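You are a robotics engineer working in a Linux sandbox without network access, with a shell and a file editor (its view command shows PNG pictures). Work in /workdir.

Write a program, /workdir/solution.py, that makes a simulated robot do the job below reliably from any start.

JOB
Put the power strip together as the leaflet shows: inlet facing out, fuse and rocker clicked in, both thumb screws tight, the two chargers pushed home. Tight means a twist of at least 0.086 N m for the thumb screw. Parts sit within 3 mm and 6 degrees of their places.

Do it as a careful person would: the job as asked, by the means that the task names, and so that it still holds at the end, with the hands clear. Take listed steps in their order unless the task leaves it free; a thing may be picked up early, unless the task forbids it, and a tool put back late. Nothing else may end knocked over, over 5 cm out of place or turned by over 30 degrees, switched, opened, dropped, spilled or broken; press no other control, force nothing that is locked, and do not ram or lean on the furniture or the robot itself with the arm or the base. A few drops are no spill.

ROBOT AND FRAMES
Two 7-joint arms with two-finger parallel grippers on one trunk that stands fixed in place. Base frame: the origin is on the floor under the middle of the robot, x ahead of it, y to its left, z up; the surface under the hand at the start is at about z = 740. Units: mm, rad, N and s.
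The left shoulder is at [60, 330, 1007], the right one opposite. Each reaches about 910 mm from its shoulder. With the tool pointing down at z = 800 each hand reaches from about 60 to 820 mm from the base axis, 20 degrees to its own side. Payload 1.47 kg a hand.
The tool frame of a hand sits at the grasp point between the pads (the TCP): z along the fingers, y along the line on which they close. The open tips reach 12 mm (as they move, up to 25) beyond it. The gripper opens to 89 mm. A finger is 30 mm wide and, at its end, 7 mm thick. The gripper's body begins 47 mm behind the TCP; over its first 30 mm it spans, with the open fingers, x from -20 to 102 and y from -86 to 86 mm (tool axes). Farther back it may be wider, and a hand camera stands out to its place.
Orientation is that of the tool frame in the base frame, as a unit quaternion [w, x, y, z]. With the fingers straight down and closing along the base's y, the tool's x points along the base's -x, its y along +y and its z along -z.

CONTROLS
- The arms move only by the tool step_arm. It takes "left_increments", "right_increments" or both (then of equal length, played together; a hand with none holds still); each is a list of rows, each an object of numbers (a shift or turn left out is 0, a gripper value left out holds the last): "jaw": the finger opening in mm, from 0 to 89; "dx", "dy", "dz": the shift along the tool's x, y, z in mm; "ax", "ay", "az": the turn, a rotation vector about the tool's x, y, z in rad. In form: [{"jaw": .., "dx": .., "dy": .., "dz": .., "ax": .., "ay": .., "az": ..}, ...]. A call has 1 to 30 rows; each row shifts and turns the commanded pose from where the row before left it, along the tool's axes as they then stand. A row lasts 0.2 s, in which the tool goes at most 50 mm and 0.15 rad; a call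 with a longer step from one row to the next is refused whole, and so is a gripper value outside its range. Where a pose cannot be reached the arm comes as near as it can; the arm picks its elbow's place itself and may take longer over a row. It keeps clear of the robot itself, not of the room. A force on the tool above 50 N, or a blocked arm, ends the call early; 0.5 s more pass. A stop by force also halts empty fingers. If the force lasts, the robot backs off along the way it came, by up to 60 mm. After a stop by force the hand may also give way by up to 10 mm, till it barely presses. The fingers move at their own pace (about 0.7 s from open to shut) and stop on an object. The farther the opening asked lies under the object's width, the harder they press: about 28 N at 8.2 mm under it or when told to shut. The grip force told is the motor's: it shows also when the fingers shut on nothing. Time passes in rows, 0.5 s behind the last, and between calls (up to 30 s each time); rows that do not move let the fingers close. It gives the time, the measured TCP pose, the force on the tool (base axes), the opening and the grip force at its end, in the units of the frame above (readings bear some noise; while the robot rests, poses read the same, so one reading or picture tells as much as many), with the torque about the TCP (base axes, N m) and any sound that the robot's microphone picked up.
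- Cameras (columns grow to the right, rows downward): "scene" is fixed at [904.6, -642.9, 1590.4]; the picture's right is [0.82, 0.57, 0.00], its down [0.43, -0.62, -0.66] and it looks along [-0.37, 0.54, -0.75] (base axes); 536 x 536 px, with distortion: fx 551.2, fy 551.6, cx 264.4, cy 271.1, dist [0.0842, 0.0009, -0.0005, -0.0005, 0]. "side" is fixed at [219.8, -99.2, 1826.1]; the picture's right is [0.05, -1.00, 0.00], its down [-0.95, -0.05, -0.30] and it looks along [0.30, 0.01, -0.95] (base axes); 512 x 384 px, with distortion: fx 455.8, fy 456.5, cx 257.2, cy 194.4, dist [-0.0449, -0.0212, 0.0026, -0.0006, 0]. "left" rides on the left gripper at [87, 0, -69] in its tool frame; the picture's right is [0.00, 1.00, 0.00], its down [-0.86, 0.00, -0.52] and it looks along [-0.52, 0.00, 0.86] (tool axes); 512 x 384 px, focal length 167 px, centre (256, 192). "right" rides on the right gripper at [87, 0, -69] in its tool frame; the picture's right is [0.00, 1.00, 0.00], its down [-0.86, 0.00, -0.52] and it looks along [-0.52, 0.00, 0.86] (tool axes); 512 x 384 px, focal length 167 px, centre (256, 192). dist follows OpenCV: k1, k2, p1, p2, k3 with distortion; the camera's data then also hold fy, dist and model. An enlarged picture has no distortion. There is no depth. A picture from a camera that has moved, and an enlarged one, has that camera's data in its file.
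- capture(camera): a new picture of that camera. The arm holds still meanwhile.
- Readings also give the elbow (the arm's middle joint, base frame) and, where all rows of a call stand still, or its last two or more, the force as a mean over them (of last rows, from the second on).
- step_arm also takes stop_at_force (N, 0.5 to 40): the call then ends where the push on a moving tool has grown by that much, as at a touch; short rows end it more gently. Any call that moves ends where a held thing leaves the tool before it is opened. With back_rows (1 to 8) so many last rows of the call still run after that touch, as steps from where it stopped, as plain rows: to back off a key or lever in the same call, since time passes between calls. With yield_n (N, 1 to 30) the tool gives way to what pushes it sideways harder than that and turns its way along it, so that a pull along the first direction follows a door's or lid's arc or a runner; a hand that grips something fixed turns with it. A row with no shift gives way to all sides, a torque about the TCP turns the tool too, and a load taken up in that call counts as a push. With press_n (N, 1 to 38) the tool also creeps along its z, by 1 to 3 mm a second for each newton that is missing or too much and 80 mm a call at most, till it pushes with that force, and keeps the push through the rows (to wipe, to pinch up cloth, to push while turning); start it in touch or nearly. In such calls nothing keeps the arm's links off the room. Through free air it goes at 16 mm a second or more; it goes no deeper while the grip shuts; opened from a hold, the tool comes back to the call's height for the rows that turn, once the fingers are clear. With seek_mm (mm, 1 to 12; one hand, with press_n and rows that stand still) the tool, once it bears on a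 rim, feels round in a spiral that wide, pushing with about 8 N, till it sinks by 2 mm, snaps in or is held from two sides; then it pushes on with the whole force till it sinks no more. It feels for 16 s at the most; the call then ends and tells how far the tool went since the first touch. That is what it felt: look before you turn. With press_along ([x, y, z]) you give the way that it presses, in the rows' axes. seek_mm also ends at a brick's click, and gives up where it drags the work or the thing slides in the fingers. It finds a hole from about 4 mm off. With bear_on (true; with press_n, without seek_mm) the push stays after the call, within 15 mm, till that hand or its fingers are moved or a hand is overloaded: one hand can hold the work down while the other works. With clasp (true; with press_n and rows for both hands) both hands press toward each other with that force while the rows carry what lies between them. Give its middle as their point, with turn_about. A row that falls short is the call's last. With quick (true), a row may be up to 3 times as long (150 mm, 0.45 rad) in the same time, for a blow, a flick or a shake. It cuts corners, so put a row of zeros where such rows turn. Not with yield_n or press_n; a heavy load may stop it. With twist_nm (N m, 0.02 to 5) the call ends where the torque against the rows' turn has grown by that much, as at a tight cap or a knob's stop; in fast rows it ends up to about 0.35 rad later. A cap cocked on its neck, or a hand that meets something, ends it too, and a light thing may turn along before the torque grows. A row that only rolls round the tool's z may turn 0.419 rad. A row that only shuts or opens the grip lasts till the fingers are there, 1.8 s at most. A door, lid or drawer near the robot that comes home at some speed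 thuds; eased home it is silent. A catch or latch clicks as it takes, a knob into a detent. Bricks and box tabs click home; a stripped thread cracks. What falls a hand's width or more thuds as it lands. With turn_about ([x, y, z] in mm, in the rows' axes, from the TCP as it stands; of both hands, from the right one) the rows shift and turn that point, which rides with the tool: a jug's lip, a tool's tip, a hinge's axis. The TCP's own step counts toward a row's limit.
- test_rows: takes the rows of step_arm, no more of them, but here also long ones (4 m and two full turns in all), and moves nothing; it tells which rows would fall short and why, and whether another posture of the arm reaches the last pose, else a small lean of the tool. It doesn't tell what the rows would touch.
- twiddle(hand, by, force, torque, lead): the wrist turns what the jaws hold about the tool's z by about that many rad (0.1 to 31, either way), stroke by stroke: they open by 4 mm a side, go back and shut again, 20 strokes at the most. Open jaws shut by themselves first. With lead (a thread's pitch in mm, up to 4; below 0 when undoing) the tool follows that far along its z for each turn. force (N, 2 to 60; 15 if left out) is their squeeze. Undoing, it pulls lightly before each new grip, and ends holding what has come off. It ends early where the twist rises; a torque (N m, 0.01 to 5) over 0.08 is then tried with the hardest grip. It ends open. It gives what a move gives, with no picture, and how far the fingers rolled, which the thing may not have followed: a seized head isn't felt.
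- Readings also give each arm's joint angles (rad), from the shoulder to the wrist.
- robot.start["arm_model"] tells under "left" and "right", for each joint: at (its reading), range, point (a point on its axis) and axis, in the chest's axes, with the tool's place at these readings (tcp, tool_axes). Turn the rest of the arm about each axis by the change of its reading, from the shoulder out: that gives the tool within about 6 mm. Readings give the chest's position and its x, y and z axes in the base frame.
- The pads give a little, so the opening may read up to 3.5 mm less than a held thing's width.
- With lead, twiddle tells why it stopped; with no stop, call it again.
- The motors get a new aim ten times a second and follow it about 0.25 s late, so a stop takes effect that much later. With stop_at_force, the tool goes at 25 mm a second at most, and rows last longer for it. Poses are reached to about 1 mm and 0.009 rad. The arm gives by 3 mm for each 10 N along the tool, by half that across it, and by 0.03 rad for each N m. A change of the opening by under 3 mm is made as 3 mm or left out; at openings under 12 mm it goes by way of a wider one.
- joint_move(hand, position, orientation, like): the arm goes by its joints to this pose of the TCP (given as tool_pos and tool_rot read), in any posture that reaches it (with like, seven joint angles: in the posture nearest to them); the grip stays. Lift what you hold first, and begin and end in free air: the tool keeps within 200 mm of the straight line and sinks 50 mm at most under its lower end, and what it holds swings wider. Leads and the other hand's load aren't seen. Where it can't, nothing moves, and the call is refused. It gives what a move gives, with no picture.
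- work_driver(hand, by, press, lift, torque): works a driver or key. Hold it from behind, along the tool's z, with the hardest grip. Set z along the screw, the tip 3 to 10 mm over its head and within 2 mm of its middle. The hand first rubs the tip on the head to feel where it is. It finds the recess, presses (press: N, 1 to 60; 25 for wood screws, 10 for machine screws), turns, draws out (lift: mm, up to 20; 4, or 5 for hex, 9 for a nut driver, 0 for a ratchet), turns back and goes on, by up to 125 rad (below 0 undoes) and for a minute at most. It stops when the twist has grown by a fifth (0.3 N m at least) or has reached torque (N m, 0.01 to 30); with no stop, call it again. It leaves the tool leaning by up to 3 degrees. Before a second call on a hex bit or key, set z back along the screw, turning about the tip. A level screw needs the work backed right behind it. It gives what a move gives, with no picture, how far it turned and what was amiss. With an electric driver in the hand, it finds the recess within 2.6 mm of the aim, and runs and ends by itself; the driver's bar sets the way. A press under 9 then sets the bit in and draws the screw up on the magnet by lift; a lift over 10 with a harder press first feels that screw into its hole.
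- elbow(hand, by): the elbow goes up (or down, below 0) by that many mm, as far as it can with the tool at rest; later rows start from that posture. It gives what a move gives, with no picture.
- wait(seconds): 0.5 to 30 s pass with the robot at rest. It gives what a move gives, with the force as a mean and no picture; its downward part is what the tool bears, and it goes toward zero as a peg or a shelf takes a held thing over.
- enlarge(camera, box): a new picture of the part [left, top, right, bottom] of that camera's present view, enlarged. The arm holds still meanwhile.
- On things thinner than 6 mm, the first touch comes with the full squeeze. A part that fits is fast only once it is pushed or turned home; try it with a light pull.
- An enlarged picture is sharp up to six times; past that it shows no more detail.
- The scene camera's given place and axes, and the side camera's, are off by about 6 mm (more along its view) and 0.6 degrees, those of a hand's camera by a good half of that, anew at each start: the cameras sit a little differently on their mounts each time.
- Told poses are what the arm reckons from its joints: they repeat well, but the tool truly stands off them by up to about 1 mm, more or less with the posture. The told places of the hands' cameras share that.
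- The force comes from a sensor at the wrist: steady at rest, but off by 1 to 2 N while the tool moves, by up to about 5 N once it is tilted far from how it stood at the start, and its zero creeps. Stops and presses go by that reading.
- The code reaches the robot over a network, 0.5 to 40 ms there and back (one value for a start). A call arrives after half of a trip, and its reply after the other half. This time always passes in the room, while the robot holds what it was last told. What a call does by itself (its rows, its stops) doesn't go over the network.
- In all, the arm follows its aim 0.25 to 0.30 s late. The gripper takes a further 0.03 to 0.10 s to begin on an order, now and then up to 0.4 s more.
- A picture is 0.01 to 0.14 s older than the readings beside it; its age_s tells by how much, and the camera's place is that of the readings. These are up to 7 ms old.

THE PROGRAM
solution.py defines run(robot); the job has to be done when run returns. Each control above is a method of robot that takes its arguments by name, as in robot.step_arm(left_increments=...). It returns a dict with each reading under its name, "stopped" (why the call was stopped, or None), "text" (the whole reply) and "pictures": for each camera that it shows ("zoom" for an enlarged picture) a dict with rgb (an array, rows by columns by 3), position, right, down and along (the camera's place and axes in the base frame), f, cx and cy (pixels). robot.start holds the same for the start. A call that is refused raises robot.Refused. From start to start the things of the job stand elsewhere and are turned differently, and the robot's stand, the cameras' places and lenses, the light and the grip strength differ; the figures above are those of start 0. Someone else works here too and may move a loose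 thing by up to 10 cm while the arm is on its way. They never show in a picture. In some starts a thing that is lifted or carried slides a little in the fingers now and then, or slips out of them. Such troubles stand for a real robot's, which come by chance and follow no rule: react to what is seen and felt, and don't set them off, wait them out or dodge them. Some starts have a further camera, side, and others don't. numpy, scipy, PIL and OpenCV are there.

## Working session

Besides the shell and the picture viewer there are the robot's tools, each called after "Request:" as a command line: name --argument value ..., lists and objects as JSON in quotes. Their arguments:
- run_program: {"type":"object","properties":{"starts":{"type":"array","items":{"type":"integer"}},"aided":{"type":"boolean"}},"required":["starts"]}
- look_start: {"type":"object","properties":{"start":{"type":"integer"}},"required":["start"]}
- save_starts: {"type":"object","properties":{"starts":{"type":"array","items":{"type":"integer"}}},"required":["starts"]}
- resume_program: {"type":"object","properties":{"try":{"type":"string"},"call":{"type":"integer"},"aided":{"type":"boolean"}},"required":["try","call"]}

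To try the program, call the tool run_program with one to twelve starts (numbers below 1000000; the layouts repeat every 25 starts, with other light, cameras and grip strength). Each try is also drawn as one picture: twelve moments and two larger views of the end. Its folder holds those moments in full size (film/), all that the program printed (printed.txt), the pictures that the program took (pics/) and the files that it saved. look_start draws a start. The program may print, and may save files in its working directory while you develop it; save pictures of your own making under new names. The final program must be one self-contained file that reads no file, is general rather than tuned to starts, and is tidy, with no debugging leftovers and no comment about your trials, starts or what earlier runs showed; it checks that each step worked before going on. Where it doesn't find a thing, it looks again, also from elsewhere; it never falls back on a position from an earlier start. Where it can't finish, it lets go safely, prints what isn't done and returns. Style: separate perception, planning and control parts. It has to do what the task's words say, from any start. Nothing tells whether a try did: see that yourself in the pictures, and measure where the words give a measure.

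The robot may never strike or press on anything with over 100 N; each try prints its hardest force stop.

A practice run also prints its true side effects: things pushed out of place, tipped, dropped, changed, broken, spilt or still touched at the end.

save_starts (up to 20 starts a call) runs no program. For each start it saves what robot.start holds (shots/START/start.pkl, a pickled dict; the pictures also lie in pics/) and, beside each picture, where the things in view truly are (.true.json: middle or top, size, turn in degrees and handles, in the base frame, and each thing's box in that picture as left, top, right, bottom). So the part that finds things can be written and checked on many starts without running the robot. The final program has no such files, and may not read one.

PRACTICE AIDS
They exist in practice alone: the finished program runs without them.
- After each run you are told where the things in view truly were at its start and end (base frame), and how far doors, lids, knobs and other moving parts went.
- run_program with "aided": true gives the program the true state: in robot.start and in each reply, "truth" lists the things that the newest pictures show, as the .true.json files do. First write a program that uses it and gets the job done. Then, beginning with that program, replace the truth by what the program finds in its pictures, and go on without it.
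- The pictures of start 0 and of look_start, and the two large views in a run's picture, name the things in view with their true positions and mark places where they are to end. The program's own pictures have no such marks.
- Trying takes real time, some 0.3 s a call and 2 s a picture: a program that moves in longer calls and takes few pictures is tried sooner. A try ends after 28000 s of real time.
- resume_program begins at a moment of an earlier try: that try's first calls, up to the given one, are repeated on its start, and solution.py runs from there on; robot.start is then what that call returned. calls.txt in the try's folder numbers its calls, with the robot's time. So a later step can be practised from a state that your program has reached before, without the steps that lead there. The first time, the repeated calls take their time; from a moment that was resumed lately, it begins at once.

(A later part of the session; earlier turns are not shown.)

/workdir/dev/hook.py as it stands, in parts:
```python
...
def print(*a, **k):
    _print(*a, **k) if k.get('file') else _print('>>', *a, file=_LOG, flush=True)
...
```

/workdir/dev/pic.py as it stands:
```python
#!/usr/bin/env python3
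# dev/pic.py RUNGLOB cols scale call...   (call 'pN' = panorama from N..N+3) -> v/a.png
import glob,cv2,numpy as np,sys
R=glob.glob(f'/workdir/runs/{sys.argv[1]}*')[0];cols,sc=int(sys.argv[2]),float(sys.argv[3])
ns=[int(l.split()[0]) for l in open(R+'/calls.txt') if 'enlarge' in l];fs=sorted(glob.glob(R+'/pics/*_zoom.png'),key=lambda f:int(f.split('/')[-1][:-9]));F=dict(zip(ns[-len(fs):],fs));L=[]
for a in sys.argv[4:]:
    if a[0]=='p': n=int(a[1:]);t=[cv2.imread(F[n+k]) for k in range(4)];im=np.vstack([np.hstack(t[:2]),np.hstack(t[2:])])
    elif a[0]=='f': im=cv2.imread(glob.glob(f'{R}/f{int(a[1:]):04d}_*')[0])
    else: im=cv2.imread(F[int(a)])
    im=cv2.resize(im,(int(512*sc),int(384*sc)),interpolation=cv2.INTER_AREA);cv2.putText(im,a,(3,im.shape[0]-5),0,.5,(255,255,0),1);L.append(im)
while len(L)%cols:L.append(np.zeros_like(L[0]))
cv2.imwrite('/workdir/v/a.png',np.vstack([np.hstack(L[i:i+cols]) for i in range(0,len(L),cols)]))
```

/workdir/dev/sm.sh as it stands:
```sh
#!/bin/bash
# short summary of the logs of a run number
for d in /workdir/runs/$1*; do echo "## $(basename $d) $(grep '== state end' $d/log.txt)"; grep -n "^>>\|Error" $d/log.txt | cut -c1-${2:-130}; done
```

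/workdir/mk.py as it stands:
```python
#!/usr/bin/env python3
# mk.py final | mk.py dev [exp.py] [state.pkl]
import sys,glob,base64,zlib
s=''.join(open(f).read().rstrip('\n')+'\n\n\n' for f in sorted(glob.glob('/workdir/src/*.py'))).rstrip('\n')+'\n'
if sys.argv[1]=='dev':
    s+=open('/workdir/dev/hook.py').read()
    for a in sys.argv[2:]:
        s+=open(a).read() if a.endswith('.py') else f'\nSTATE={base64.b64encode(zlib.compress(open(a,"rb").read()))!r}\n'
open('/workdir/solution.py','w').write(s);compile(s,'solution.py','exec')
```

Request:
run_program --starts '[1597,1598,1599,1600,1601,1602,1603,1604,1605,1606,1607,1611]'

```text
start 1597: the program ran to its end; ended at 1445 s after 874 calls; force stops 0; side effects: none; picture: runs/038_start1597/film.png
truly, at the start (base frame, mm): copper earth bar middle [508.0, 330.0, 755.0], turned 94.0 degrees; brass contact rail middle [596.0, 188.0, 758.0], turned -92.0 degrees; brass contact rail middle [785.0, 223.0, 750.0], turned -146.0 degrees; mains inlet middle [387.0, 15.0, 752.0], turned 51.0 degrees; switch block middle [387.0, -283.0, 759.0], turned -151.0 degrees; socket cup middle [447.0, -505.0, 758.0], turned -148.0 degrees; socket cup middle [548.0, -405.0, 758.0], turned 4.0 degrees; socket cup middle [532.0, -549.0, 758.0], turned -162.0 degrees; socket cup middle [406.0, -353.0, 758.0], turned 48.0 degrees; strip cover middle [669.0, -130.0, 756.0], turned -91.0 degrees; cartridge fuse middle [437.0, -242.0, 743.0], turned -82.0 degrees; red rocker middle [436.0, 58.0, 748.0], turned 109.0 degrees; thumb screw middle [342.0, 41.0, 749.0], turned 106.0 degrees; thumb screw middle [605.0, -163.0, 749.0], turned 18.0 degrees; green charger middle [398.0, 190.0, 758.0], turned 78.0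 degrees; yellow charger middle [401.0, -67.0, 758.0], turned -5.0 degrees
truly, at the end (base frame, mm): copper earth bar middle [535.0, -168.0, 762.0], turned -90.0 degrees; brass contact rail middle [544.0, -168.0, 763.0], turned -90.0 degrees; brass contact rail middle [525.0, -168.0, 763.0], turned 90.0 degrees; mains inlet middle [535.0, 15.0, 765.0], turned -90.0 degrees; switch block middle [535.0, -53.0, 772.0], turned -90.0 degrees; socket cup middle [535.0, -99.0, 771.0], turned 90.0 degrees; socket cup middle [534.0, -237.0, 771.0], turned -90.0 degrees; socket cup middle [535.0, -191.0, 771.0], turned 90.0 degrees; socket cup middle [535.0, -146.0, 771.0], turned 90.0 degrees; strip cover middle [535.0, -129.0, 775.0], turned -90.0 degrees; cartridge fuse middle [536.0, -25.0, 766.0], turned 90.0 degrees; red rocker middle [535.0, -53.0, 793.0], turned -91.0 degrees; thumb screw middle [535.0, -3.0, 792.0], turned 59.0 degrees; thumb screw middle [535.0, -274.0, 792.0], turned -87.0 degrees; green charger middle [534.0, -99.0, 792.0], turned 90.0 degrees; yellow charger middle [535.0, -191.0, 792.0], turned -90.0 degrees
rail: the part slipped from the fingers
rail: the part slipped from the fingers
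rail: a part isn't where it was
The power strip is assembled.

start 1598: the program ran to its end; ended at 1223 s after 729 calls; force stops 0; side effects: none; picture: runs/038_start1598/film.png
truly, at the start (base frame, mm): copper earth bar middle [588.0, 275.0, 756.0], turned -86.0 degrees; brass contact rail middle [726.0, 146.0, 750.0], turned -97.0 degrees; brass contact rail middle [663.0, 140.0, 758.0], turned -90.0 degrees; mains inlet middle [495.0, -103.0, 752.0], turned 27.0 degrees; switch block middle [748.0, 3.0, 759.0], turned -113.0 degrees; socket cup middle [826.0, -464.0, 758.0], turned -153.0 degrees; socket cup middle [465.0, -503.0, 758.0], turned 78.0 degrees; socket cup middle [616.0, -468.0, 758.0], turned -32.0 degrees; socket cup middle [522.0, -384.0, 758.0], turned 29.0 degrees; strip cover middle [713.0, -204.0, 756.0], turned -96.0 degrees; cartridge fuse middle [432.0, -119.0, 743.0], turned -80.0 degrees; red rocker middle [430.0, -296.0, 748.0], turned 116.0 degrees; thumb screw middle [486.0, -230.0, 749.0], turned 123.0 degrees; thumb screw middle [687.0, 4.0, 749.0], turned -149.0 degrees; green charger middle [406.0, 136.0, 758.0], turned -180.0 degrees; yellow charger middle [459.0, 303.0, 758.0], turned -137.0 degrees
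truly, at the end (base frame, mm): copper earth bar middle [585.0, -220.0, 762.0], turned 90.0 degrees; brass contact rail middle [575.0, -220.0, 763.0], turned 90.0 degrees; brass contact rail middle [594.0, -219.0, 763.0], turned 90.0 degrees; mains inlet middle [584.0, -36.0, 765.0], turned -90.0 degrees; switch block middle [584.0, -104.0, 772.0], turned -90.0 degrees; socket cup middle [584.0, -288.0, 771.0], turned -90.0 degrees; socket cup middle [584.0, -197.0, 771.0], turned -90.0 degrees; socket cup middle [584.0, -150.0, 771.0], turned 90.0 degrees; socket cup middle [584.0, -242.0, 771.0], turned -90.0 degrees; strip cover middle [584.0, -180.0, 775.0], turned -90.0 degrees; cartridge fuse middle [584.0, -76.0, 766.0], turned 90.0 degrees; red rocker middle [584.0, -104.0, 793.0], turned -89.0 degrees; thumb screw middle [584.0, -54.0, 792.0], turned 166.0 degrees; thumb screw middle [585.0, -325.0, 792.0], turned 151.0 degrees; green charger middle [584.0, -150.0, 792.0], turned -90.0 degrees; yellow charger middle [584.0, -242.0, 791.0], turned -90.0 degrees
switch block: a part isn't where it was
cover: the part slipped from the fingers
The power strip is assembled.

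start 1599: the program ran to its end; ended at 1124 s after 628 calls; force stops 0; side effects: none; picture: runs/038_start1599/film.png
truly, at the start (base frame, mm): copper earth bar middle [566.0, 200.0, 757.0], turned -98.0 degrees; brass contact rail middle [634.0, 330.0, 758.0], turned -91.0 degrees; brass contact rail middle [676.0, 172.0, 758.0], turned -84.0 degrees; mains inlet middle [516.0, -4.0, 752.0], turned 150.0 degrees; switch block middle [516.0, -168.0, 759.0], turned 161.0 degrees; socket cup middle [431.0, -138.0, 758.0], turned -175.0 degrees; socket cup middle [463.0, -326.0, 758.0], turned -51.0 degrees; socket cup middle [494.0, -248.0, 758.0], turned -155.0 degrees; socket cup middle [613.0, -381.0, 758.0], turned -165.0 degrees; strip cover middle [706.0, -101.0, 756.0], turned -90.0 degrees; cartridge fuse middle [470.0, -80.0, 753.0], turned -90.0 degrees; red rocker middle [438.0, -1.0, 748.0], turned -163.0 degrees; thumb screw middle [646.0, -37.0, 749.0], turned 147.0 degrees; thumb screw middle [723.0, 312.0, 749.0], turned 115.0 degrees; green charger middle [509.0, 422.0, 758.0], turned 106.0 degrees; yellow charger middle [438.0, 122.0, 758.0], turned 174.0 degrees
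truly, at the end (base frame, mm): copper earth bar middle [584.0, -119.0, 762.0], turned 90.0 degrees; brass contact rail middle [575.0, -119.0, 763.0], turned -90.0 degrees; brass contact rail middle [594.0, -119.0, 763.0], turned -90.0 degrees; mains inlet middle [584.0, 64.0, 765.0], turned -90.0 degrees; switch block middle [584.0, -4.0, 772.0], turned 90.0 degrees; socket cup middle [584.0, -96.0, 771.0], turned 90.0 degrees; socket cup middle [584.0, -50.0, 771.0], turned 90.0 degrees; socket cup middle [584.0, -189.0, 771.0], turned 90.0 degrees; socket cup middle [584.0, -142.0, 771.0], turned 90.0 degrees; strip cover middle [584.0, -80.0, 775.0], turned -90.0 degrees; cartridge fuse middle [585.0, 24.0, 766.0], turned 90.0 degrees; red rocker middle [584.0, -4.0, 793.0], turned 91.0 degrees; thumb screw middle [584.0, -225.0, 792.0], turned -105.0 degrees; thumb screw middle [584.0, 46.0, 792.0], turned -163.0 degrees; green charger middle [583.0, -50.0, 792.0], turned 90.0 degrees; yellow charger middle [583.0, -142.0, 792.0], turned 90.0 degrees
The power strip is assembled.

start 1600: the program ran to its end; ended at 1178 s after 712 calls; force stops 0; side effects: none; picture: runs/038_start1600/film.png
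truly, at the start (base frame, mm): copper earth bar middle [568.0, 260.0, 757.0], turned -77.0 degrees; brass contact rail middle [642.0, 316.0, 758.0], turned 81.0 degrees; brass contact rail middle [711.0, 143.0, 750.0], turned 90.0 degrees; mains inlet middle [462.0, -21.0, 752.0], turned -15.0 degrees; switch block middle [437.0, 102.0, 759.0], turned -133.0 degrees; socket cup middle [448.0, -328.0, 758.0], turned -173.0 degrees; socket cup middle [453.0, -236.0, 758.0], turned -161.0 degrees; socket cup middle [459.0, -522.0, 758.0], turned -75.0 degrees; socket cup middle [604.0, -400.0, 758.0], turned -47.0 degrees; strip cover middle [697.0, -137.0, 756.0], turned -86.0 degrees; cartridge fuse middle [426.0, -68.0, 743.0], turned -92.0 degrees; red rocker middle [482.0, -145.0, 748.0], turned -1.0 degrees; thumb screw middle [748.0, 146.0, 749.0], turned -166.0 degrees; thumb screw middle [431.0, -156.0, 749.0], turned 62.0 degrees; green charger middle [821.0, 206.0, 758.0], turned -108.0 degrees; yellow charger middle [467.0, 40.0, 758.0], turned -10.0 degrees
truly, at the end (base frame, mm): copper earth bar middle [585.0, -119.0, 762.0], turned 90.0 degrees; brass contact rail middle [575.0, -119.0, 763.0], turned 90.0 degrees; brass contact rail middle [594.0, -119.0, 763.0], turned 90.0 degrees; mains inlet middle [585.0, 65.0, 765.0], turned -90.0 degrees; switch block middle [585.0, -4.0, 772.0], turned 90.0 degrees; socket cup middle [584.0, -142.0, 771.0], turned 90.0 degrees; socket cup middle [585.0, -188.0, 771.0], turned 90.0 degrees; socket cup middle [585.0, -95.0, 771.0], turned 90.0 degrees; socket cup middle [584.0, -50.0, 771.0], turned 90.0 degrees; strip cover middle [584.0, -80.0, 775.0], turned -90.0 degrees; cartridge fuse middle [584.0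, 24.0, 766.0], turned 90.0 degrees; red rocker middle [585.0, -4.0, 793.0], turned 90.0 degrees; thumb screw middle [585.0, -225.0, 792.0], turned -178.0 degrees; thumb screw middle [584.0, 46.0, 792.0], turned -118.0 degrees; green charger middle [583.0, -50.0, 792.0], turned -90.0 degrees; yellow charger middle [583.0, -142.0, 792.0], turned -90.0 degrees
green charger: no free way was found for the arm
The power strip is assembled.

start 1601: the program ran to its end; ended at 1592 s after 884 calls; force stops 0; side effects: none; picture: runs/038_start1601/film.png
truly, at the start (base frame, mm): copper earth bar middle [682.0, 200.0, 757.0], turned -84.0 degrees; brass contact rail middle [791.0, 61.0, 750.0], turned 3.0 degrees; brass contact rail middle [763.0, 190.0, 758.0], turned -90.0 degrees; mains inlet middle [558.0, 79.0, 752.0], turned 98.0 degrees; switch block middle [619.0, -157.0, 759.0], turned 83.0 degrees; socket cup middle [623.0, -449.0, 758.0], turned 104.0 degrees; socket cup middle [745.0, -458.0, 758.0], turned -77.0 degrees; socket cup middle [693.0, -546.0, 758.0], turned 160.0 degrees; socket cup middle [592.0, -525.0, 758.0], turned 27.0 degrees; strip cover middle [818.0, -175.0, 756.0], turned -104.0 degrees; cartridge fuse middle [581.0, -198.0, 743.0], turned -81.0 degrees; red rocker middle [557.0, -240.0, 748.0], turned -129.0 degrees; thumb screw middle [529.0, 191.0, 749.0], turned 64.0 degrees; thumb screw middle [620.0, -49.0, 749.0], turned -83.0 degrees; green charger middle [855.0, 166.0, 758.0], turned 53.0 degrees; yellow charger middle [607.0, 12.0, 758.0], turned -155.0 degrees
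truly, at the end (base frame, mm): copper earth bar middle [685.0, -168.0, 762.0], turned -90.0 degrees; brass contact rail middle [675.0, -168.0, 763.0], turned 90.0 degrees; brass contact rail middle [695.0, -168.0, 763.0], turned -90.0 degrees; mains inlet middle [685.0, 15.0, 765.0], turned -90.0 degrees; switch block middle [685.0, -53.0, 772.0], turned -90.0 degrees; socket cup middle [685.0, -100.0, 771.0], turned -90.0 degrees; socket cup middle [685.0, -237.0, 771.0], turned 90.0 degrees; socket cup middle [685.0, -145.0, 771.0], turned -90.0 degrees; socket cup middle [685.0, -192.0, 771.0], turned 90.0 degrees; strip cover middle [685.0, -129.0, 775.0], turned -90.0 degrees; cartridge fuse middle [686.0, -25.0, 766.0], turned 90.0 degrees; red rocker middle [685.0, -53.0, 793.0], turned 90.0 degrees; thumb screw middle [685.0, -3.0, 792.0], turned -162.0 degrees; thumb screw middle [685.0, -274.0, 792.0], turned -86.0 degrees; green charger middle [684.0, -100.0, 792.0], turned -90.0 degrees; yellow charger middle [684.0, -192.0, 792.0], turned -90.0 degrees
rocker: the part slipped from the fingers
rocker: the rocker doesn't go into its seat
rocker: the rocker doesn't go into its seat
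green charger: the fingers shut to 47.4 mm, not on the green charger
The power strip is assembled.

start 1602: the program ran to its end; ended at 1725 s after 956 calls; force stops 0; side effects: none; picture: runs/038_start1602/film.png
truly, at the start (base frame, mm): copper earth bar middle [649.0, 364.0, 757.0], turned -85.0 degrees; brass contact rail middle [731.0, 284.0, 758.0], turned 87.0 degrees; brass contact rail middle [815.0, 278.0, 750.0], turned -94.0 degrees; mains inlet middle [566.0, 45.0, 752.0], turned -97.0 degrees; switch block middle [506.0, 52.0, 759.0], turned -120.0 degrees; socket cup middle [692.0, -345.0, 758.0], turned -16.0 degrees; socket cup middle [736.0, -264.0, 758.0], turned 106.0 degrees; socket cup middle [564.0, -207.0, 758.0], turned -179.0 degrees; socket cup middle [602.0, -382.0, 758.0], turned 27.0 degrees; strip cover middle [751.0, -23.0, 756.0], turned 93.0 degrees; cartridge fuse middle [493.0, -93.0, 743.0], turned -104.0 degrees; red rocker middle [548.0, -290.0, 748.0], turned -69.0 degrees; thumb screw middle [742.0, 168.0, 749.0], turned 39.0 degrees; thumb screw middle [626.0, 469.0, 749.0], turned 62.0 degrees; green charger middle [486.0, 164.0, 758.0], turned 164.0 degrees; yellow charger middle [477.0, 274.0, 758.0], turned 82.0 degrees
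truly, at the end (base frame, mm): copper earth bar middle [634.0, -68.0, 762.0], turned -90.0 degrees; brass contact rail middle [644.0, -68.0, 763.0], turned 90.0 degrees; brass contact rail middle [625.0, -68.0, 763.0], turned -90.0 degrees; mains inlet middle [635.0, 116.0, 765.0], turned -90.0 degrees; switch block middle [634.0, 47.0, 772.0], turned -90.0 degrees; socket cup middle [634.0, -91.0, 771.0], turned -90.0 degrees; socket cup middle [634.0, -45.0, 771.0], turned -90.0 degrees; socket cup middle [634.0, 1.0, 771.0], turned 90.0 degrees; socket cup middle [634.0, -137.0, 771.0], turned -90.0 degrees; strip cover middle [634.0, -29.0, 775.0], turned -90.0 degrees; cartridge fuse middle [635.0, 75.0, 766.0], turned 90.0 degrees; red rocker middle [634.0, 47.0, 793.0], turned -90.0 degrees; thumb screw middle [634.0, -174.0, 792.0], turned -175.0 degrees; thumb screw middle [634.0, 97.0, 792.0], turned 127.0 degrees; green charger middle [634.0, 1.0, 792.0], turned 90.0 degrees; yellow charger middle [633.0, -91.0, 791.0], turned 90.0 degrees
socket cup: the part slipped from the fingers
socket cup: the socket cup doesn't go into its seat
socket cup: the earth bar doesn't sit as it should
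The power strip is assembled.

start 1603: the program ran to its end; ended at 1110 s after 636 calls; force stops 0; side effects: none; picture: runs/038_start1603/film.png
truly, at the start (base frame, mm): copper earth bar middle [272.0, 53.0, 749.0], turned 86.0 degrees; brass contact rail middle [448.0, 229.0, 758.0], turned -92.0 degrees; brass contact rail middle [554.0, 137.0, 750.0], turned -115.0 degrees; mains inlet middle [311.0, -246.0, 752.0], turned -17.0 degrees; switch block middle [331.0, 50.0, 759.0], turned 26.0 degrees; socket cup middle [510.0, -372.0, 758.0], turned -47.0 degrees; socket cup middle [461.0, -297.0, 758.0], turned -99.0 degrees; socket cup middle [299.0, -386.0, 758.0], turned 50.0 degrees; socket cup middle [623.0, -357.0, 758.0], turned 38.0 degrees; strip cover middle [548.0, -140.0, 756.0], turned -85.0 degrees; cartridge fuse middle [350.0, -171.0, 743.0], turned -69.0 degrees; red rocker middle [283.0, -127.0, 748.0], turned 44.0 degrees; thumb screw middle [393.0, 360.0, 749.0], turned -56.0 degrees; thumb screw middle [277.0, 246.0, 749.0], turned -17.0 degrees; green charger middle [300.0, 349.0, 758.0], turned -134.0 degrees; yellow charger middle [675.0, 314.0, 758.0], turned 89.0 degrees
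truly, at the end (base frame, mm): copper earth bar middle [434.0, -119.0, 762.0], turned -90.0 degrees; brass contact rail middle [425.0, -119.0, 763.0], turned 90.0 degrees; brass contact rail middle [444.0, -119.0, 763.0], turned 90.0 degrees; mains inlet middle [435.0, 64.0, 765.0], turned -90.0 degrees; switch block middle [435.0, -4.0, 772.0], turned -90.0 degrees; socket cup middle [435.0, -50.0, 771.0], turned 90.0 degrees; socket cup middle [434.0, -96.0, 771.0], turned 90.0 degrees; socket cup middle [434.0, -188.0, 771.0], turned -90.0 degrees; socket cup middle [435.0, -142.0, 771.0], turned -90.0 degrees; strip cover middle [435.0, -80.0, 775.0], turned -90.0 degrees; cartridge fuse middle [435.0, 24.0, 766.0], turned 90.0 degrees; red rocker middle [435.0, -4.0, 793.0], turned -90.0 degrees; thumb screw middle [435.0, 46.0, 792.0], turned 59.0 degrees; thumb screw middle [435.0, -225.0, 792.0], turned 152.0 degrees; green charger middle [434.0, -50.0, 792.0], turned 90.0 degrees; yellow charger middle [434.0, -142.0, 792.0], turned 90.0 degrees
The power strip is assembled.

start 1604: the program ran to its end; ended at 1252 s after 720 calls; force stops 0; side effects: none; picture: runs/038_start1604/film.png
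truly, at the start (base frame, mm): copper earth bar middle [894.0, 163.0, 749.0], turned 159.0 degrees; brass contact rail middle [630.0, 213.0, 758.0], turned 95.0 degrees; brass contact rail middle [692.0, 90.0, 758.0], turned -6.0 degrees; mains inlet middle [561.0, -167.0, 752.0], turned -9.0 degrees; switch block middle [454.0, -186.0, 759.0], turned 14.0 degrees; socket cup middle [526.0, -375.0, 758.0], turned 63.0 degrees; socket cup middle [662.0, -484.0, 758.0], turned 64.0 degrees; socket cup middle [641.0, -344.0, 758.0], turned -117.0 degrees; socket cup middle [610.0, -600.0, 758.0], turned -74.0 degrees; strip cover middle [776.0, -236.0, 756.0], turned -89.0 degrees; cartridge fuse middle [504.0, -78.0, 743.0], turned -69.0 degrees; red rocker middle [508.0, -294.0, 748.0], turned 130.0 degrees; thumb screw middle [725.0, 69.0, 749.0], turned -169.0 degrees; thumb screw middle [453.0, 81.0, 749.0], turned -66.0 degrees; green charger middle [497.0, 151.0, 758.0], turned 8.0 degrees; yellow charger middle [515.0, 3.0, 758.0], turned 54.0 degrees
truly, at the end (base frame, mm): copper earth bar middle [635.0, -169.0, 762.0], turned 90.0 degrees; brass contact rail middle [625.0, -169.0, 763.0], turned 90.0 degrees; brass contact rail middle [644.0, -169.0, 763.0], turned -90.0 degrees; mains inlet middle [634.0, 14.0, 765.0], turned -90.0 degrees; switch block middle [634.0, -54.0, 772.0], turned 90.0 degrees; socket cup middle [634.0, -192.0, 771.0], turned -90.0 degrees; socket cup middle [634.0, -146.0, 771.0], turned -90.0 degrees; socket cup middle [634.0, -238.0, 771.0], turned 90.0 degrees; socket cup middle [634.0, -100.0, 771.0], turned 90.0 degrees; strip cover middle [634.0, -130.0, 775.0], turned -90.0 degrees; cartridge fuse middle [635.0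, -26.0, 766.0], turned 90.0 degrees; red rocker middle [634.0, -54.0, 793.0], turned -89.0 degrees; thumb screw middle [635.0, -275.0, 792.0], turned 136.0 degrees; thumb screw middle [634.0, -4.0, 792.0], turned -170.0 degrees; green charger middle [634.0, -100.0, 791.0], turned 90.0 degrees; yellow charger middle [633.0, -192.0, 791.0], turned -90.0 degrees
rail: the part slipped from the fingers
The power strip is assembled.

start 1605: the program ran to its end; ended at 1219 s after 685 calls; force stops 0; side effects: none; picture: runs/038_start1605/film.png
truly, at the start (base frame, mm): copper earth bar middle [625.0, 190.0, 757.0], turned -90.0 degrees; brass contact rail middle [688.0, 190.0, 758.0], turned -87.0 degrees; brass contact rail middle [837.0, 109.0, 750.0], turned -123.0 degrees; mains inlet middle [452.0, -75.0, 752.0], turned 25.0 degrees; switch block middle [620.0, -328.0, 759.0], turned -161.0 degrees; socket cup middle [724.0, -390.0, 758.0], turned 175.0 degrees; socket cup middle [568.0, -574.0, 758.0], turned 52.0 degrees; socket cup middle [526.0, -219.0, 758.0], turned -14.0 degrees; socket cup middle [621.0, -449.0, 758.0], turned 111.0 degrees; strip cover middle [727.0, -153.0, 756.0], turned -95.0 degrees; cartridge fuse middle [501.0, -44.0, 743.0], turned -90.0 degrees; red rocker middle [565.0, -360.0, 748.0], turned -180.0 degrees; thumb screw middle [825.0, -51.0, 749.0], turned -88.0 degrees; thumb screw middle [516.0, -83.0, 749.0], turned -150.0 degrees; green charger middle [463.0, 27.0, 758.0], turned -74.0 degrees; yellow charger middle [479.0, 252.0, 758.0], turned 102.0 degrees
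truly, at the end (base frame, mm): copper earth bar middle [635.0, -169.0, 762.0], turned -90.0 degrees; brass contact rail middle [644.0, -169.0, 763.0], turned -90.0 degrees; brass contact rail middle [625.0, -169.0, 763.0], turned -90.0 degrees; mains inlet middle [634.0, 14.0, 765.0], turned -90.0 degrees; switch block middle [634.0, -54.0, 772.0], turned 90.0 degrees; socket cup middle [634.0, -192.0, 771.0], turned -90.0 degrees; socket cup middle [634.0, -238.0, 771.0], turned -90.0 degrees; socket cup middle [635.0, -101.0, 771.0], turned 90.0 degrees; socket cup middle [634.0, -146.0, 771.0], turned -90.0 degrees; strip cover middle [635.0, -130.0, 775.0], turned -90.0 degrees; cartridge fuse middle [634.0, -26.0, 766.0], turned -90.0 degrees; red rocker middle [634.0, -54.0, 793.0], turned -90.0 degrees; thumb screw middle [635.0, -275.0, 792.0], turned -76.0 degrees; thumb screw middle [635.0, -4.0, 792.0], turned -161.0 degrees; green charger middle [634.0, -101.0, 792.0], turned -90.0 degrees; yellow charger middle [634.0, -192.0, 792.0], turned 90.0 degrees
The power strip is assembled.

start 1606: the program ran to its end; ended at 1200 s after 713 calls; force stops 0; side effects: none; picture: runs/038_start1606/film.png
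truly, at the start (base frame, mm): copper earth bar middle [525.0, 240.0, 757.0], turned -90.0 degrees; brass contact rail middle [563.0, 244.0, 758.0], turned -95.0 degrees; brass contact rail middle [699.0, 191.0, 755.0], turned -171.0 degrees; mains inlet middle [469.0, -119.0, 752.0], turned 134.0 degrees; switch block middle [700.0, 137.0, 759.0], turned -4.0 degrees; socket cup middle [493.0, -312.0, 758.0], turned 97.0 degrees; socket cup middle [445.0, -390.0, 758.0], turned -106.0 degrees; socket cup middle [569.0, -352.0, 758.0], turned -68.0 degrees; socket cup middle [697.0, -334.0, 758.0], turned -161.0 degrees; strip cover middle [676.0, -95.0, 756.0], turned -85.0 degrees; cartridge fuse middle [439.0, 16.0, 743.0], turned -66.0 degrees; red rocker middle [372.0, -190.0, 748.0], turned 75.0 degrees; thumb screw middle [638.0, -101.0, 749.0], turned -174.0 degrees; thumb screw middle [415.0, 254.0, 749.0], turned -23.0 degrees; green charger middle [622.0, 121.0, 758.0], turned -84.0 degrees; yellow charger middle [454.0, 79.0, 758.0], turned -146.0 degrees
truly, at the end (base frame, mm): copper earth bar middle [535.0, -119.0, 762.0], turned 90.0 degrees; brass contact rail middle [525.0, -119.0, 763.0], turned -90.0 degrees; brass contact rail middle [544.0, -119.0, 763.0], turned -90.0 degrees; mains inlet middle [535.0, 64.0, 765.0], turned -90.0 degrees; switch block middle [535.0, -4.0, 772.0], turned 90.0 degrees; socket cup middle [534.0, -188.0, 771.0], turned -90.0 degrees; socket cup middle [534.0, -142.0, 771.0], turned -90.0 degrees; socket cup middle [535.0, -50.0, 771.0], turned 90.0 degrees; socket cup middle [535.0, -96.0, 771.0], turned 90.0 degrees; strip cover middle [535.0, -80.0, 775.0], turned -90.0 degrees; cartridge fuse middle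 [535.0, 24.0, 766.0], turned -90.0 degrees; red rocker middle [535.0, -4.0, 793.0], turned -90.0 degrees; thumb screw middle [534.0, -225.0, 792.0], turned 151.0 degrees; thumb screw middle [535.0, 46.0, 792.0], turned 92.0 degrees; green charger middle [535.0, -50.0, 791.0], turned -90.0 degrees; yellow charger middle [534.0, -143.0, 792.0], turned -90.0 degrees
socket cup: a part isn't where it was
The power strip is assembled.

start 1607: the program ran to its end; ended at 1895 s after 1457 calls; force stops 0; side effects: none; picture: runs/038_start1607/film.png
truly, at the start (base frame, mm): copper earth bar middle [722.0, 455.0, 757.0], turned 117.0 degrees; brass contact rail middle [861.0, 234.0, 750.0], turned 94.0 degrees; brass contact rail middle [763.0, 255.0, 758.0], turned -89.0 degrees; mains inlet middle [619.0, 119.0, 752.0], turned 63.0 degrees; switch block middle [527.0, 144.0, 759.0], turned -53.0 degrees; socket cup middle [766.0, -198.0, 758.0], turned -92.0 degrees; socket cup middle [601.0, -91.0, 758.0], turned -177.0 degrees; socket cup middle [608.0, -161.0, 758.0], turned 88.0 degrees; socket cup middle [800.0, -346.0, 758.0], turned 2.0 degrees; strip cover middle [838.0, -48.0, 756.0], turned -88.0 degrees; cartridge fuse middle [548.0, 88.0, 743.0], turned -68.0 degrees; red rocker middle [548.0, -251.0, 748.0], turned 179.0 degrees; thumb screw middle [699.0, 329.0, 757.0], turned -104.0 degrees; thumb screw middle [549.0, 463.0, 749.0], turned -108.0 degrees; green charger middle [533.0, 350.0, 758.0], turned -112.0 degrees; yellow charger middle [573.0, 218.0, 758.0], turned -34.0 degrees
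truly, at the end (base frame, mm): copper earth bar middle [685.0, -19.0, 762.0], turned 90.0 degrees; brass contact rail middle [675.0, -19.0, 763.0], turned 90.0 degrees; brass contact rail middle [694.0, -19.0, 763.0], turned -90.0 degrees; mains inlet middle [684.0, 164.0, 765.0], turned -90.0 degrees; switch block middle [684.0, 96.0, 772.0], turned -90.0 degrees; socket cup middle [684.0, -88.0, 771.0], turned -90.0 degrees; socket cup middle [685.0, 49.0, 771.0], turned 90.0 degrees; socket cup middle [684.0, 4.0, 771.0], turned 90.0 degrees; socket cup middle [684.0, -43.0, 771.0], turned 90.0 degrees; strip cover middle [684.0, 19.0, 775.0], turned -90.0 degrees; cartridge fuse middle [685.0, 124.0, 766.0], turned -90.0 degrees; red rocker middle [684.0, 96.0, 793.0], turned 90.0 degrees; thumb screw middle [684.0, -125.0, 792.0], turned -167.0 degrees; thumb screw middle [684.0, 146.0, 792.0], turned 73.0 degrees; green charger middle [684.0, 49.0, 792.0], turned -90.0 degrees; yellow charger middle [684.0, -43.0, 792.0], turned -90.0 degrees
earth bar: a part isn't where it was
cover: the fingers shut to 0.0 mm, not on the cover
The power strip is assembled.

start 1611: the program ran to its end; ended at 1125 s after 634 calls; force stops 0; side effects: none; picture: runs/038_start1611/film.png
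truly, at the start (base frame, mm): copper earth bar middle [605.0, 274.0, 757.0], turned 78.0 degrees; brass contact rail middle [745.0, 226.0, 750.0], turned 91.0 degrees; brass contact rail middle [663.0, 190.0, 758.0], turned -90.0 degrees; mains inlet middle [462.0, 62.0, 752.0], turned -173.0 degrees; switch block middle [430.0, -308.0, 759.0], turned -48.0 degrees; socket cup middle [469.0, -217.0, 758.0], turned 111.0 degrees; socket cup middle [711.0, -389.0, 758.0], turned 55.0 degrees; socket cup middle [521.0, -418.0, 758.0], turned 28.0 degrees; socket cup middle [447.0, -476.0, 758.0], turned -157.0 degrees; strip cover middle [683.0, -145.0, 756.0], turned -96.0 degrees; cartridge fuse middle [461.0, -71.0, 743.0], turned -97.0 degrees; red rocker middle [503.0, -4.0, 748.0], turned -144.0 degrees; thumb screw middle [552.0, 331.0, 749.0], turned 160.0 degrees; thumb screw middle [567.0, 62.0, 752.0], turned -162.0 degrees; green charger middle [438.0, 182.0, 758.0], turned 107.0 degrees; yellow charger middle [431.0, 120.0, 758.0], turned 177.0 degrees
truly, at the end (base frame, mm): copper earth bar middle [585.0, -169.0, 762.0], turned 90.0 degrees; brass contact rail middle [594.0, -169.0, 763.0], turned 90.0 degrees; brass contact rail middle [575.0, -169.0, 763.0], turned -90.0 degrees; mains inlet middle [584.0, 14.0, 765.0], turned -90.0 degrees; switch block middle [584.0, -54.0, 772.0], turned 90.0 degrees; socket cup middle [584.0, -100.0, 771.0], turned -90.0 degrees; socket cup middle [584.0, -146.0, 771.0], turned -90.0 degrees; socket cup middle [584.0, -238.0, 771.0], turned -90.0 degrees; socket cup middle [584.0, -192.0, 771.0], turned 90.0 degrees; strip cover middle [584.0, -130.0, 775.0], turned -90.0 degrees; cartridge fuse middle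 [585.0, -26.0, 766.0], turned 90.0 degrees; red rocker middle [584.0, -54.0, 793.0], turned 90.0 degrees; thumb screw middle [584.0, -4.0, 792.0], turned -166.0 degrees; thumb screw middle [585.0, -275.0, 792.0], turned 122.0 degrees; green charger middle [583.0, -100.0, 792.0], turned 90.0 degrees; yellow charger middle [583.0, -192.0, 791.0], turned 90.0 degrees
The power strip is assembled.
```

```bash
cd /workdir && ./mk.py dev; head -5 runs/038_start1601/calls.txt | cut -c1-200
```

```text
1 0.0 s enlarge
2 0.1 s enlarge
3 0.1 s enlarge
4 1.7 s step_arm
5 1.7 s enlarge
```

Request:
run_program --starts '[1600,1601,1607]' --aided true

```text
start 1600: the program ran to its end; ended at 1215 s after 703 calls; force stops 0; side effects: none; picture: runs/039_start1600/film.png
truly, at the start (base frame, mm): copper earth bar middle [568.0, 260.0, 757.0], turned -77.0 degrees; brass contact rail middle [642.0, 316.0, 758.0], turned 81.0 degrees; brass contact rail middle [711.0, 143.0, 750.0], turned 90.0 degrees; mains inlet middle [462.0, -21.0, 752.0], turned -15.0 degrees; switch block middle [437.0, 102.0, 759.0], turned -133.0 degrees; socket cup middle [448.0, -328.0, 758.0], turned -173.0 degrees; socket cup middle [453.0, -236.0, 758.0], turned -161.0 degrees; socket cup middle [459.0, -522.0, 758.0], turned -75.0 degrees; socket cup middle [604.0, -400.0, 758.0], turned -47.0 degrees; strip cover middle [697.0, -137.0, 756.0], turned -86.0 degrees; cartridge fuse middle [426.0, -68.0, 743.0], turned -92.0 degrees; red rocker middle [482.0, -145.0, 748.0], turned -1.0 degrees; thumb screw middle [748.0, 146.0, 749.0], turned -166.0 degrees; thumb screw middle [431.0, -156.0, 749.0], turned 62.0 degrees; green charger middle [821.0, 206.0, 758.0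], turned -108.0 degrees; yellow charger middle [467.0, 40.0, 758.0], turned -10.0 degrees
truly, at the end (base frame, mm): copper earth bar middle [585.0, -119.0, 762.0], turned 90.0 degrees; brass contact rail middle [576.0, -120.0, 763.0], turned 90.0 degrees; brass contact rail middle [595.0, -119.0, 763.0], turned 90.0 degrees; mains inlet middle [584.0, 64.0, 765.0], turned -90.0 degrees; switch block middle [585.0, -4.0, 772.0], turned 90.0 degrees; socket cup middle [585.0, -143.0, 771.0], turned 90.0 degrees; socket cup middle [585.0, -188.0, 771.0], turned 90.0 degrees; socket cup middle [585.0, -97.0, 771.0], turned 90.0 degrees; socket cup middle [584.0, -51.0, 771.0], turned 90.0 degrees; strip cover middle [585.0, -81.0, 775.0], turned -90.0 degrees; cartridge fuse middle [585.0, 24.0, 766.0], turned 90.0 degrees; red rocker middle [585.0, -4.0, 793.0], turned -90.0 degrees; thumb screw middle [585.0, -225.0, 792.0], turned 175.0 degrees; thumb screw middle [584.0, 46.0, 792.0], turned -129.0 degrees; green charger middle [583.0, -51.0, 792.0], turned -90.0 degrees; yellow charger middle [584.0, -143.0, 792.0], turned -90.0 degrees

start 1601: the program ran to its end; ended at 1163 s after 645 calls; force stops 0; side effects: none; picture: runs/039_start1601/film.png
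truly, at the start (base frame, mm): copper earth bar middle [682.0, 200.0, 757.0], turned -84.0 degrees; brass contact rail middle [791.0, 61.0, 750.0], turned 3.0 degrees; brass contact rail middle [763.0, 190.0, 758.0], turned -90.0 degrees; mains inlet middle [558.0, 79.0, 752.0], turned 98.0 degrees; switch block middle [619.0, -157.0, 759.0], turned 83.0 degrees; socket cup middle [623.0, -449.0, 758.0], turned 104.0 degrees; socket cup middle [745.0, -458.0, 758.0], turned -77.0 degrees; socket cup middle [693.0, -546.0, 758.0], turned 160.0 degrees; socket cup middle [592.0, -525.0, 758.0], turned 27.0 degrees; strip cover middle [818.0, -175.0, 756.0], turned -104.0 degrees; cartridge fuse middle [581.0, -198.0, 743.0], turned -81.0 degrees; red rocker middle [557.0, -240.0, 748.0], turned -129.0 degrees; thumb screw middle [529.0, 191.0, 749.0], turned 64.0 degrees; thumb screw middle [620.0, -49.0, 749.0], turned -83.0 degrees; green charger middle [855.0, 166.0, 758.0], turned 53.0 degrees; yellow charger middle [607.0, 12.0, 758.0], turned -155.0 degrees
truly, at the end (base frame, mm): copper earth bar middle [685.0, -169.0, 762.0], turned -90.0 degrees; brass contact rail middle [675.0, -169.0, 763.0], turned 90.0 degrees; brass contact rail middle [694.0, -169.0, 763.0], turned -90.0 degrees; mains inlet middle [684.0, 14.0, 765.0], turned -90.0 degrees; switch block middle [684.0, -54.0, 772.0], turned -90.0 degrees; socket cup middle [684.0, -100.0, 771.0], turned -90.0 degrees; socket cup middle [684.0, -238.0, 771.0], turned 90.0 degrees; socket cup middle [684.0, -146.0, 771.0], turned -90.0 degrees; socket cup middle [685.0, -192.0, 771.0], turned -90.0 degrees; strip cover middle [684.0, -130.0, 775.0], turned -90.0 degrees; cartridge fuse middle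 [685.0, -26.0, 766.0], turned 90.0 degrees; red rocker middle [684.0, -54.0, 793.0], turned 90.0 degrees; thumb screw middle [684.0, -4.0, 792.0], turned -161.0 degrees; thumb screw middle [685.0, -275.0, 792.0], turned -94.0 degrees; green charger middle [683.0, -100.0, 792.0], turned -90.0 degrees; yellow charger middle [684.0, -193.0, 792.0], turned -90.0 degrees

start 1607: the program ran to its end; ended at 1237 s after 718 calls; force stops 0; side effects: none; picture: runs/039_start1607/film.png
truly, at the start (base frame, mm): copper earth bar middle [722.0, 455.0, 757.0], turned 117.0 degrees; brass contact rail middle [861.0, 234.0, 750.0], turned 94.0 degrees; brass contact rail middle [763.0, 255.0, 758.0], turned -89.0 degrees; mains inlet middle [619.0, 119.0, 752.0], turned 63.0 degrees; switch block middle [527.0, 144.0, 759.0], turned -53.0 degrees; socket cup middle [766.0, -198.0, 758.0], turned -92.0 degrees; socket cup middle [601.0, -91.0, 758.0], turned -177.0 degrees; socket cup middle [608.0, -161.0, 758.0], turned 88.0 degrees; socket cup middle [800.0, -346.0, 758.0], turned 2.0 degrees; strip cover middle [838.0, -48.0, 756.0], turned -88.0 degrees; cartridge fuse middle [548.0, 88.0, 743.0], turned -68.0 degrees; red rocker middle [548.0, -251.0, 748.0], turned 179.0 degrees; thumb screw middle [699.0, 329.0, 757.0], turned -104.0 degrees; thumb screw middle [549.0, 463.0, 749.0], turned -108.0 degrees; green charger middle [533.0, 350.0, 758.0], turned -112.0 degrees; yellow charger middle [573.0, 218.0, 758.0], turned -34.0 degrees
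truly, at the end (base frame, mm): copper earth bar middle [684.0, -19.0, 762.0], turned 90.0 degrees; brass contact rail middle [675.0, -19.0, 763.0], turned 90.0 degrees; brass contact rail middle [694.0, -19.0, 763.0], turned -90.0 degrees; mains inlet middle [684.0, 165.0, 765.0], turned -90.0 degrees; switch block middle [684.0, 97.0, 772.0], turned 90.0 degrees; socket cup middle [684.0, -88.0, 771.0], turned -90.0 degrees; socket cup middle [684.0, 51.0, 771.0], turned 90.0 degrees; socket cup middle [684.0, 4.0, 771.0], turned -90.0 degrees; socket cup middle [684.0, -42.0, 771.0], turned 90.0 degrees; strip cover middle [685.0, 20.0, 775.0], turned -90.0 degrees; cartridge fuse middle [685.0, 124.0, 766.0], turned -90.0 degrees; red rocker middle [684.0, 97.0, 793.0], turned 90.0 degrees; thumb screw middle [684.0, -125.0, 792.0], turned -167.0 degrees; thumb screw middle [684.0, 146.0, 792.0], turned -163.0 degrees; green charger middle [683.0, 51.0, 792.0], turned -90.0 degrees; yellow charger middle [684.0, -42.0, 792.0], turned -90.0 degrees
```

```bash
cd /workdir && cp old/solution_038.py solution.py; dev/sm.sh 039; cat > dev/seq.py <<'EOF'
#!/usr/bin/env python3
# compact call sequence of a run: e=enlarge s=step j=joint t=twiddle ; marks studies
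import sys,glob,re
R=glob.glob(f'/workdir/runs/{sys.argv[1]}*')[0]
L=[l.split() for l in open(R+'/calls.txt')];s=''.join(l[3][0] for l in L)
print('studies',[(m.start()+1,L[m.start()][1]) for m in re.finditer(r'(?<=j)ej+ej+e',s)])
print('panoramas',[(m.start()+1,len(m.group())) for m in re.finditer(r'e{5,}',s)])
EOF
chmod +x dev/seq.py; dev/seq.py '038*1601'; dev/seq.py '038*1607'; dev/seq.py '038*1600'
```

```text
## 039_start1600 == state end call 698 cpu 213
378:>> socket cup: a part isn't where it was
802:>> green charger: no free way was found for the arm
935:>> The power strip is assembled.
## 039_start1601 == state end call 642 cpu 147
836:>> The power strip is assembled.
## 039_start1607 == state end call 716 cpu 201
141:>> earth bar: a part isn't where it was
857:>> yellow charger: the part slipped from the fingers
944:>> The power strip is assembled.
studies [(430, '559.2'), (468, '631.2'), (487, '669.0'), (557, '775.0'), (615, '910.8'), (779, '1426.7'), (819, '1501.2')]
panoramas [(27, 28), (56, 18), (76, 22), (99, 16), (116, 13), (130, 10), (417, 12), (462, 5), (547, 9), (605, 9), (772, 6)]
studies [(175, '115.1'), (199, '141.6'), (223, '165.6'), (260, '200.4'), (306, '256.0'), (327, '278.8'), (420, '364.4'), (570, '509.2'), (590, '531.7'), (633, '587.5'), (666, '622.0'), (707, '676.3'), (832, '799.7'), (849, '821.8'), (899, '878.9'), (965, '957.7'), (984, '988.8'), (1022, '1036.8'), (1042, '1071.1'), (1071, '1107.5'), (1141, '1198.9'), (1262, '1317.7'), (1268, '1333.5')]
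panoramas [(27, 29), (57, 23), (81, 25), (107, 19), (128, 16), (145, 8), (159, 15), (182, 16), (205, 17), (229, 14), (244, 15), (289, 16), (312, 14), (333, 15), (371, 17), (389, 14), (404, 15), (447, 17), (465, 14), (480, 15), (541, 14), (556, 13), (576, 13), (619, 13), (639, 13), (653, 12), (694, 12), (713, 12), (726, 11), (761, 11), (773, 11), (785, 11), (820, 11), (838, 10), (855, 8), (885, 10), (905, 10), (916, 11), (952, 10), (971, 9), (990, 10), (1010, 11), (1028, 11), (1048, 10), (1059, 11), (1075, 13), (1130, 10), (1147, 9), (1157, 7), (1199, 10), (1210, 8), (1219, 9), (1229, 10), (1240, 9), (1250, 11)]
studies []
panoramas [(27, 24), (52, 11), (65, 12), (78, 19), (98, 14), (113, 17), (196, 5)]
```

```bash
cd /workdir && dev/pic.py '038*1601' 6 0.45 468 470 472 487 489 491 557 559 561 615 617 619 779 781 783 819 821 823 2>&1 | tail -1; cp v/a.png v/b.png; dev/pic.py '038*1607' 6 0.45 175 199 223 260 306 420 570 707 899 1141 1262 1268 && python3 -c "
import cv2,numpy as np
cv2.imwrite('v/a.png',np.vstack([cv2.imread('v/b.png'),cv2.imread('v/a.png')]))"; sed -n 785,803p runs/039_start1600/log.txt | tr -s ' ' | cut -c1-170
```

```text
KeyError: 489
 #596 t1057.6 twid r n0 j {'by': 16, 'force': 15, 'torque': 0.12, 'lead': 0.7} [ 584.6 -224.5 820.1] F [-0.4 0.4 0.6] w 27.6 0.0 fingers rolled: 4.887 strokes: 4 stopped:
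 TRUE mains inlet [584. 65. 765. -90. 0.]
 TRUE socket cup [ 585. -142. 771. 90. 0.]
 TRUE socket cup [ 585. -188. 771. 90. 0.]
 TRUE socket cup [585. -50. 771. 90. 0.]
 TRUE thumb screw [ 585. -224. 792. 175. 0.]
 fit#597 locate cover e0.82 c0.84 seen0.26 d [-1.19 -0.66 0.02] [-0.03 0.06 0.41] at [583.14 -79.82 775.52] 0.82/0.82
 fit#598 inspect thumb screw e0.77 c1.00 seen0.93 d [ 0.34 0.31 -0.12] [-0. 0.02 -0. ] at [ 584.84 -224.49 791.99] 0.77/0.80/0.82
 misfit [-0.31 0.34 -0.11 0.02]
 #599 t1059.7 step r n5 j [ 584.6 -223.8 865.6] F [-0.8 0.3 0.7] w 27.6 0.1 
 #600 t1061.4 step r n4 j89.0 [ 584.9 -224.2 865.2] F [-0.5 0.3 0.7] w 88.7 0.1 
== state 14 call 600 cpu 197
STEP 14 green charger
 plan green charger [820.26 204.47 757.53] 3.5s ('left', 'w', 64.0, 'lean', 18, 18, 'cost', 8.61, False, array([-0. , 0. , 16.23]))
 #601 t1068.1 join r n0 j [ 289.6 -469.9 1020.7] F [-0.9 0.4 0.8] w 88.7 0.0 dq 0.01
 NOWAY left [815.43 203.19 991.48] [ 0.3 0.08 -0.95] posture None approach
== state way601 call 601 cpu 200
>> green charger: no free way was found for the arm
 #602 t1069.7 step l n5 j [ 290. 469.9 1064.7] F [-0.4 0.3 -0.4] w 88.7 0.1 Traceback (most recent call last):
  File "<string>", line 3, in <module>
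    cv2.imwrite('v/a.png',np.vstack([cv2.imread('v/b.png'),cv2.imread('v/a.png')]))
                          ~~~~~~~~~^^^^^^^^^^^^^^^^^^^^^^^^^^^^^^^^^^^^^^^^^^^^^^^
    return _nx.concatenate(arrs, 0, dtype=dtype, casting=casting)
           ~~~~~~~~~~~~~~~^^^^^^^^^^^^^^^^^^^^^^^^^^^^^^^^^^^^^^^
ValueError: all the input array dimensions except for the concatenation axis must match exactly, but along dimension 1, the array at index 0 has size 1074 and the array at index 1 has size 1380
```

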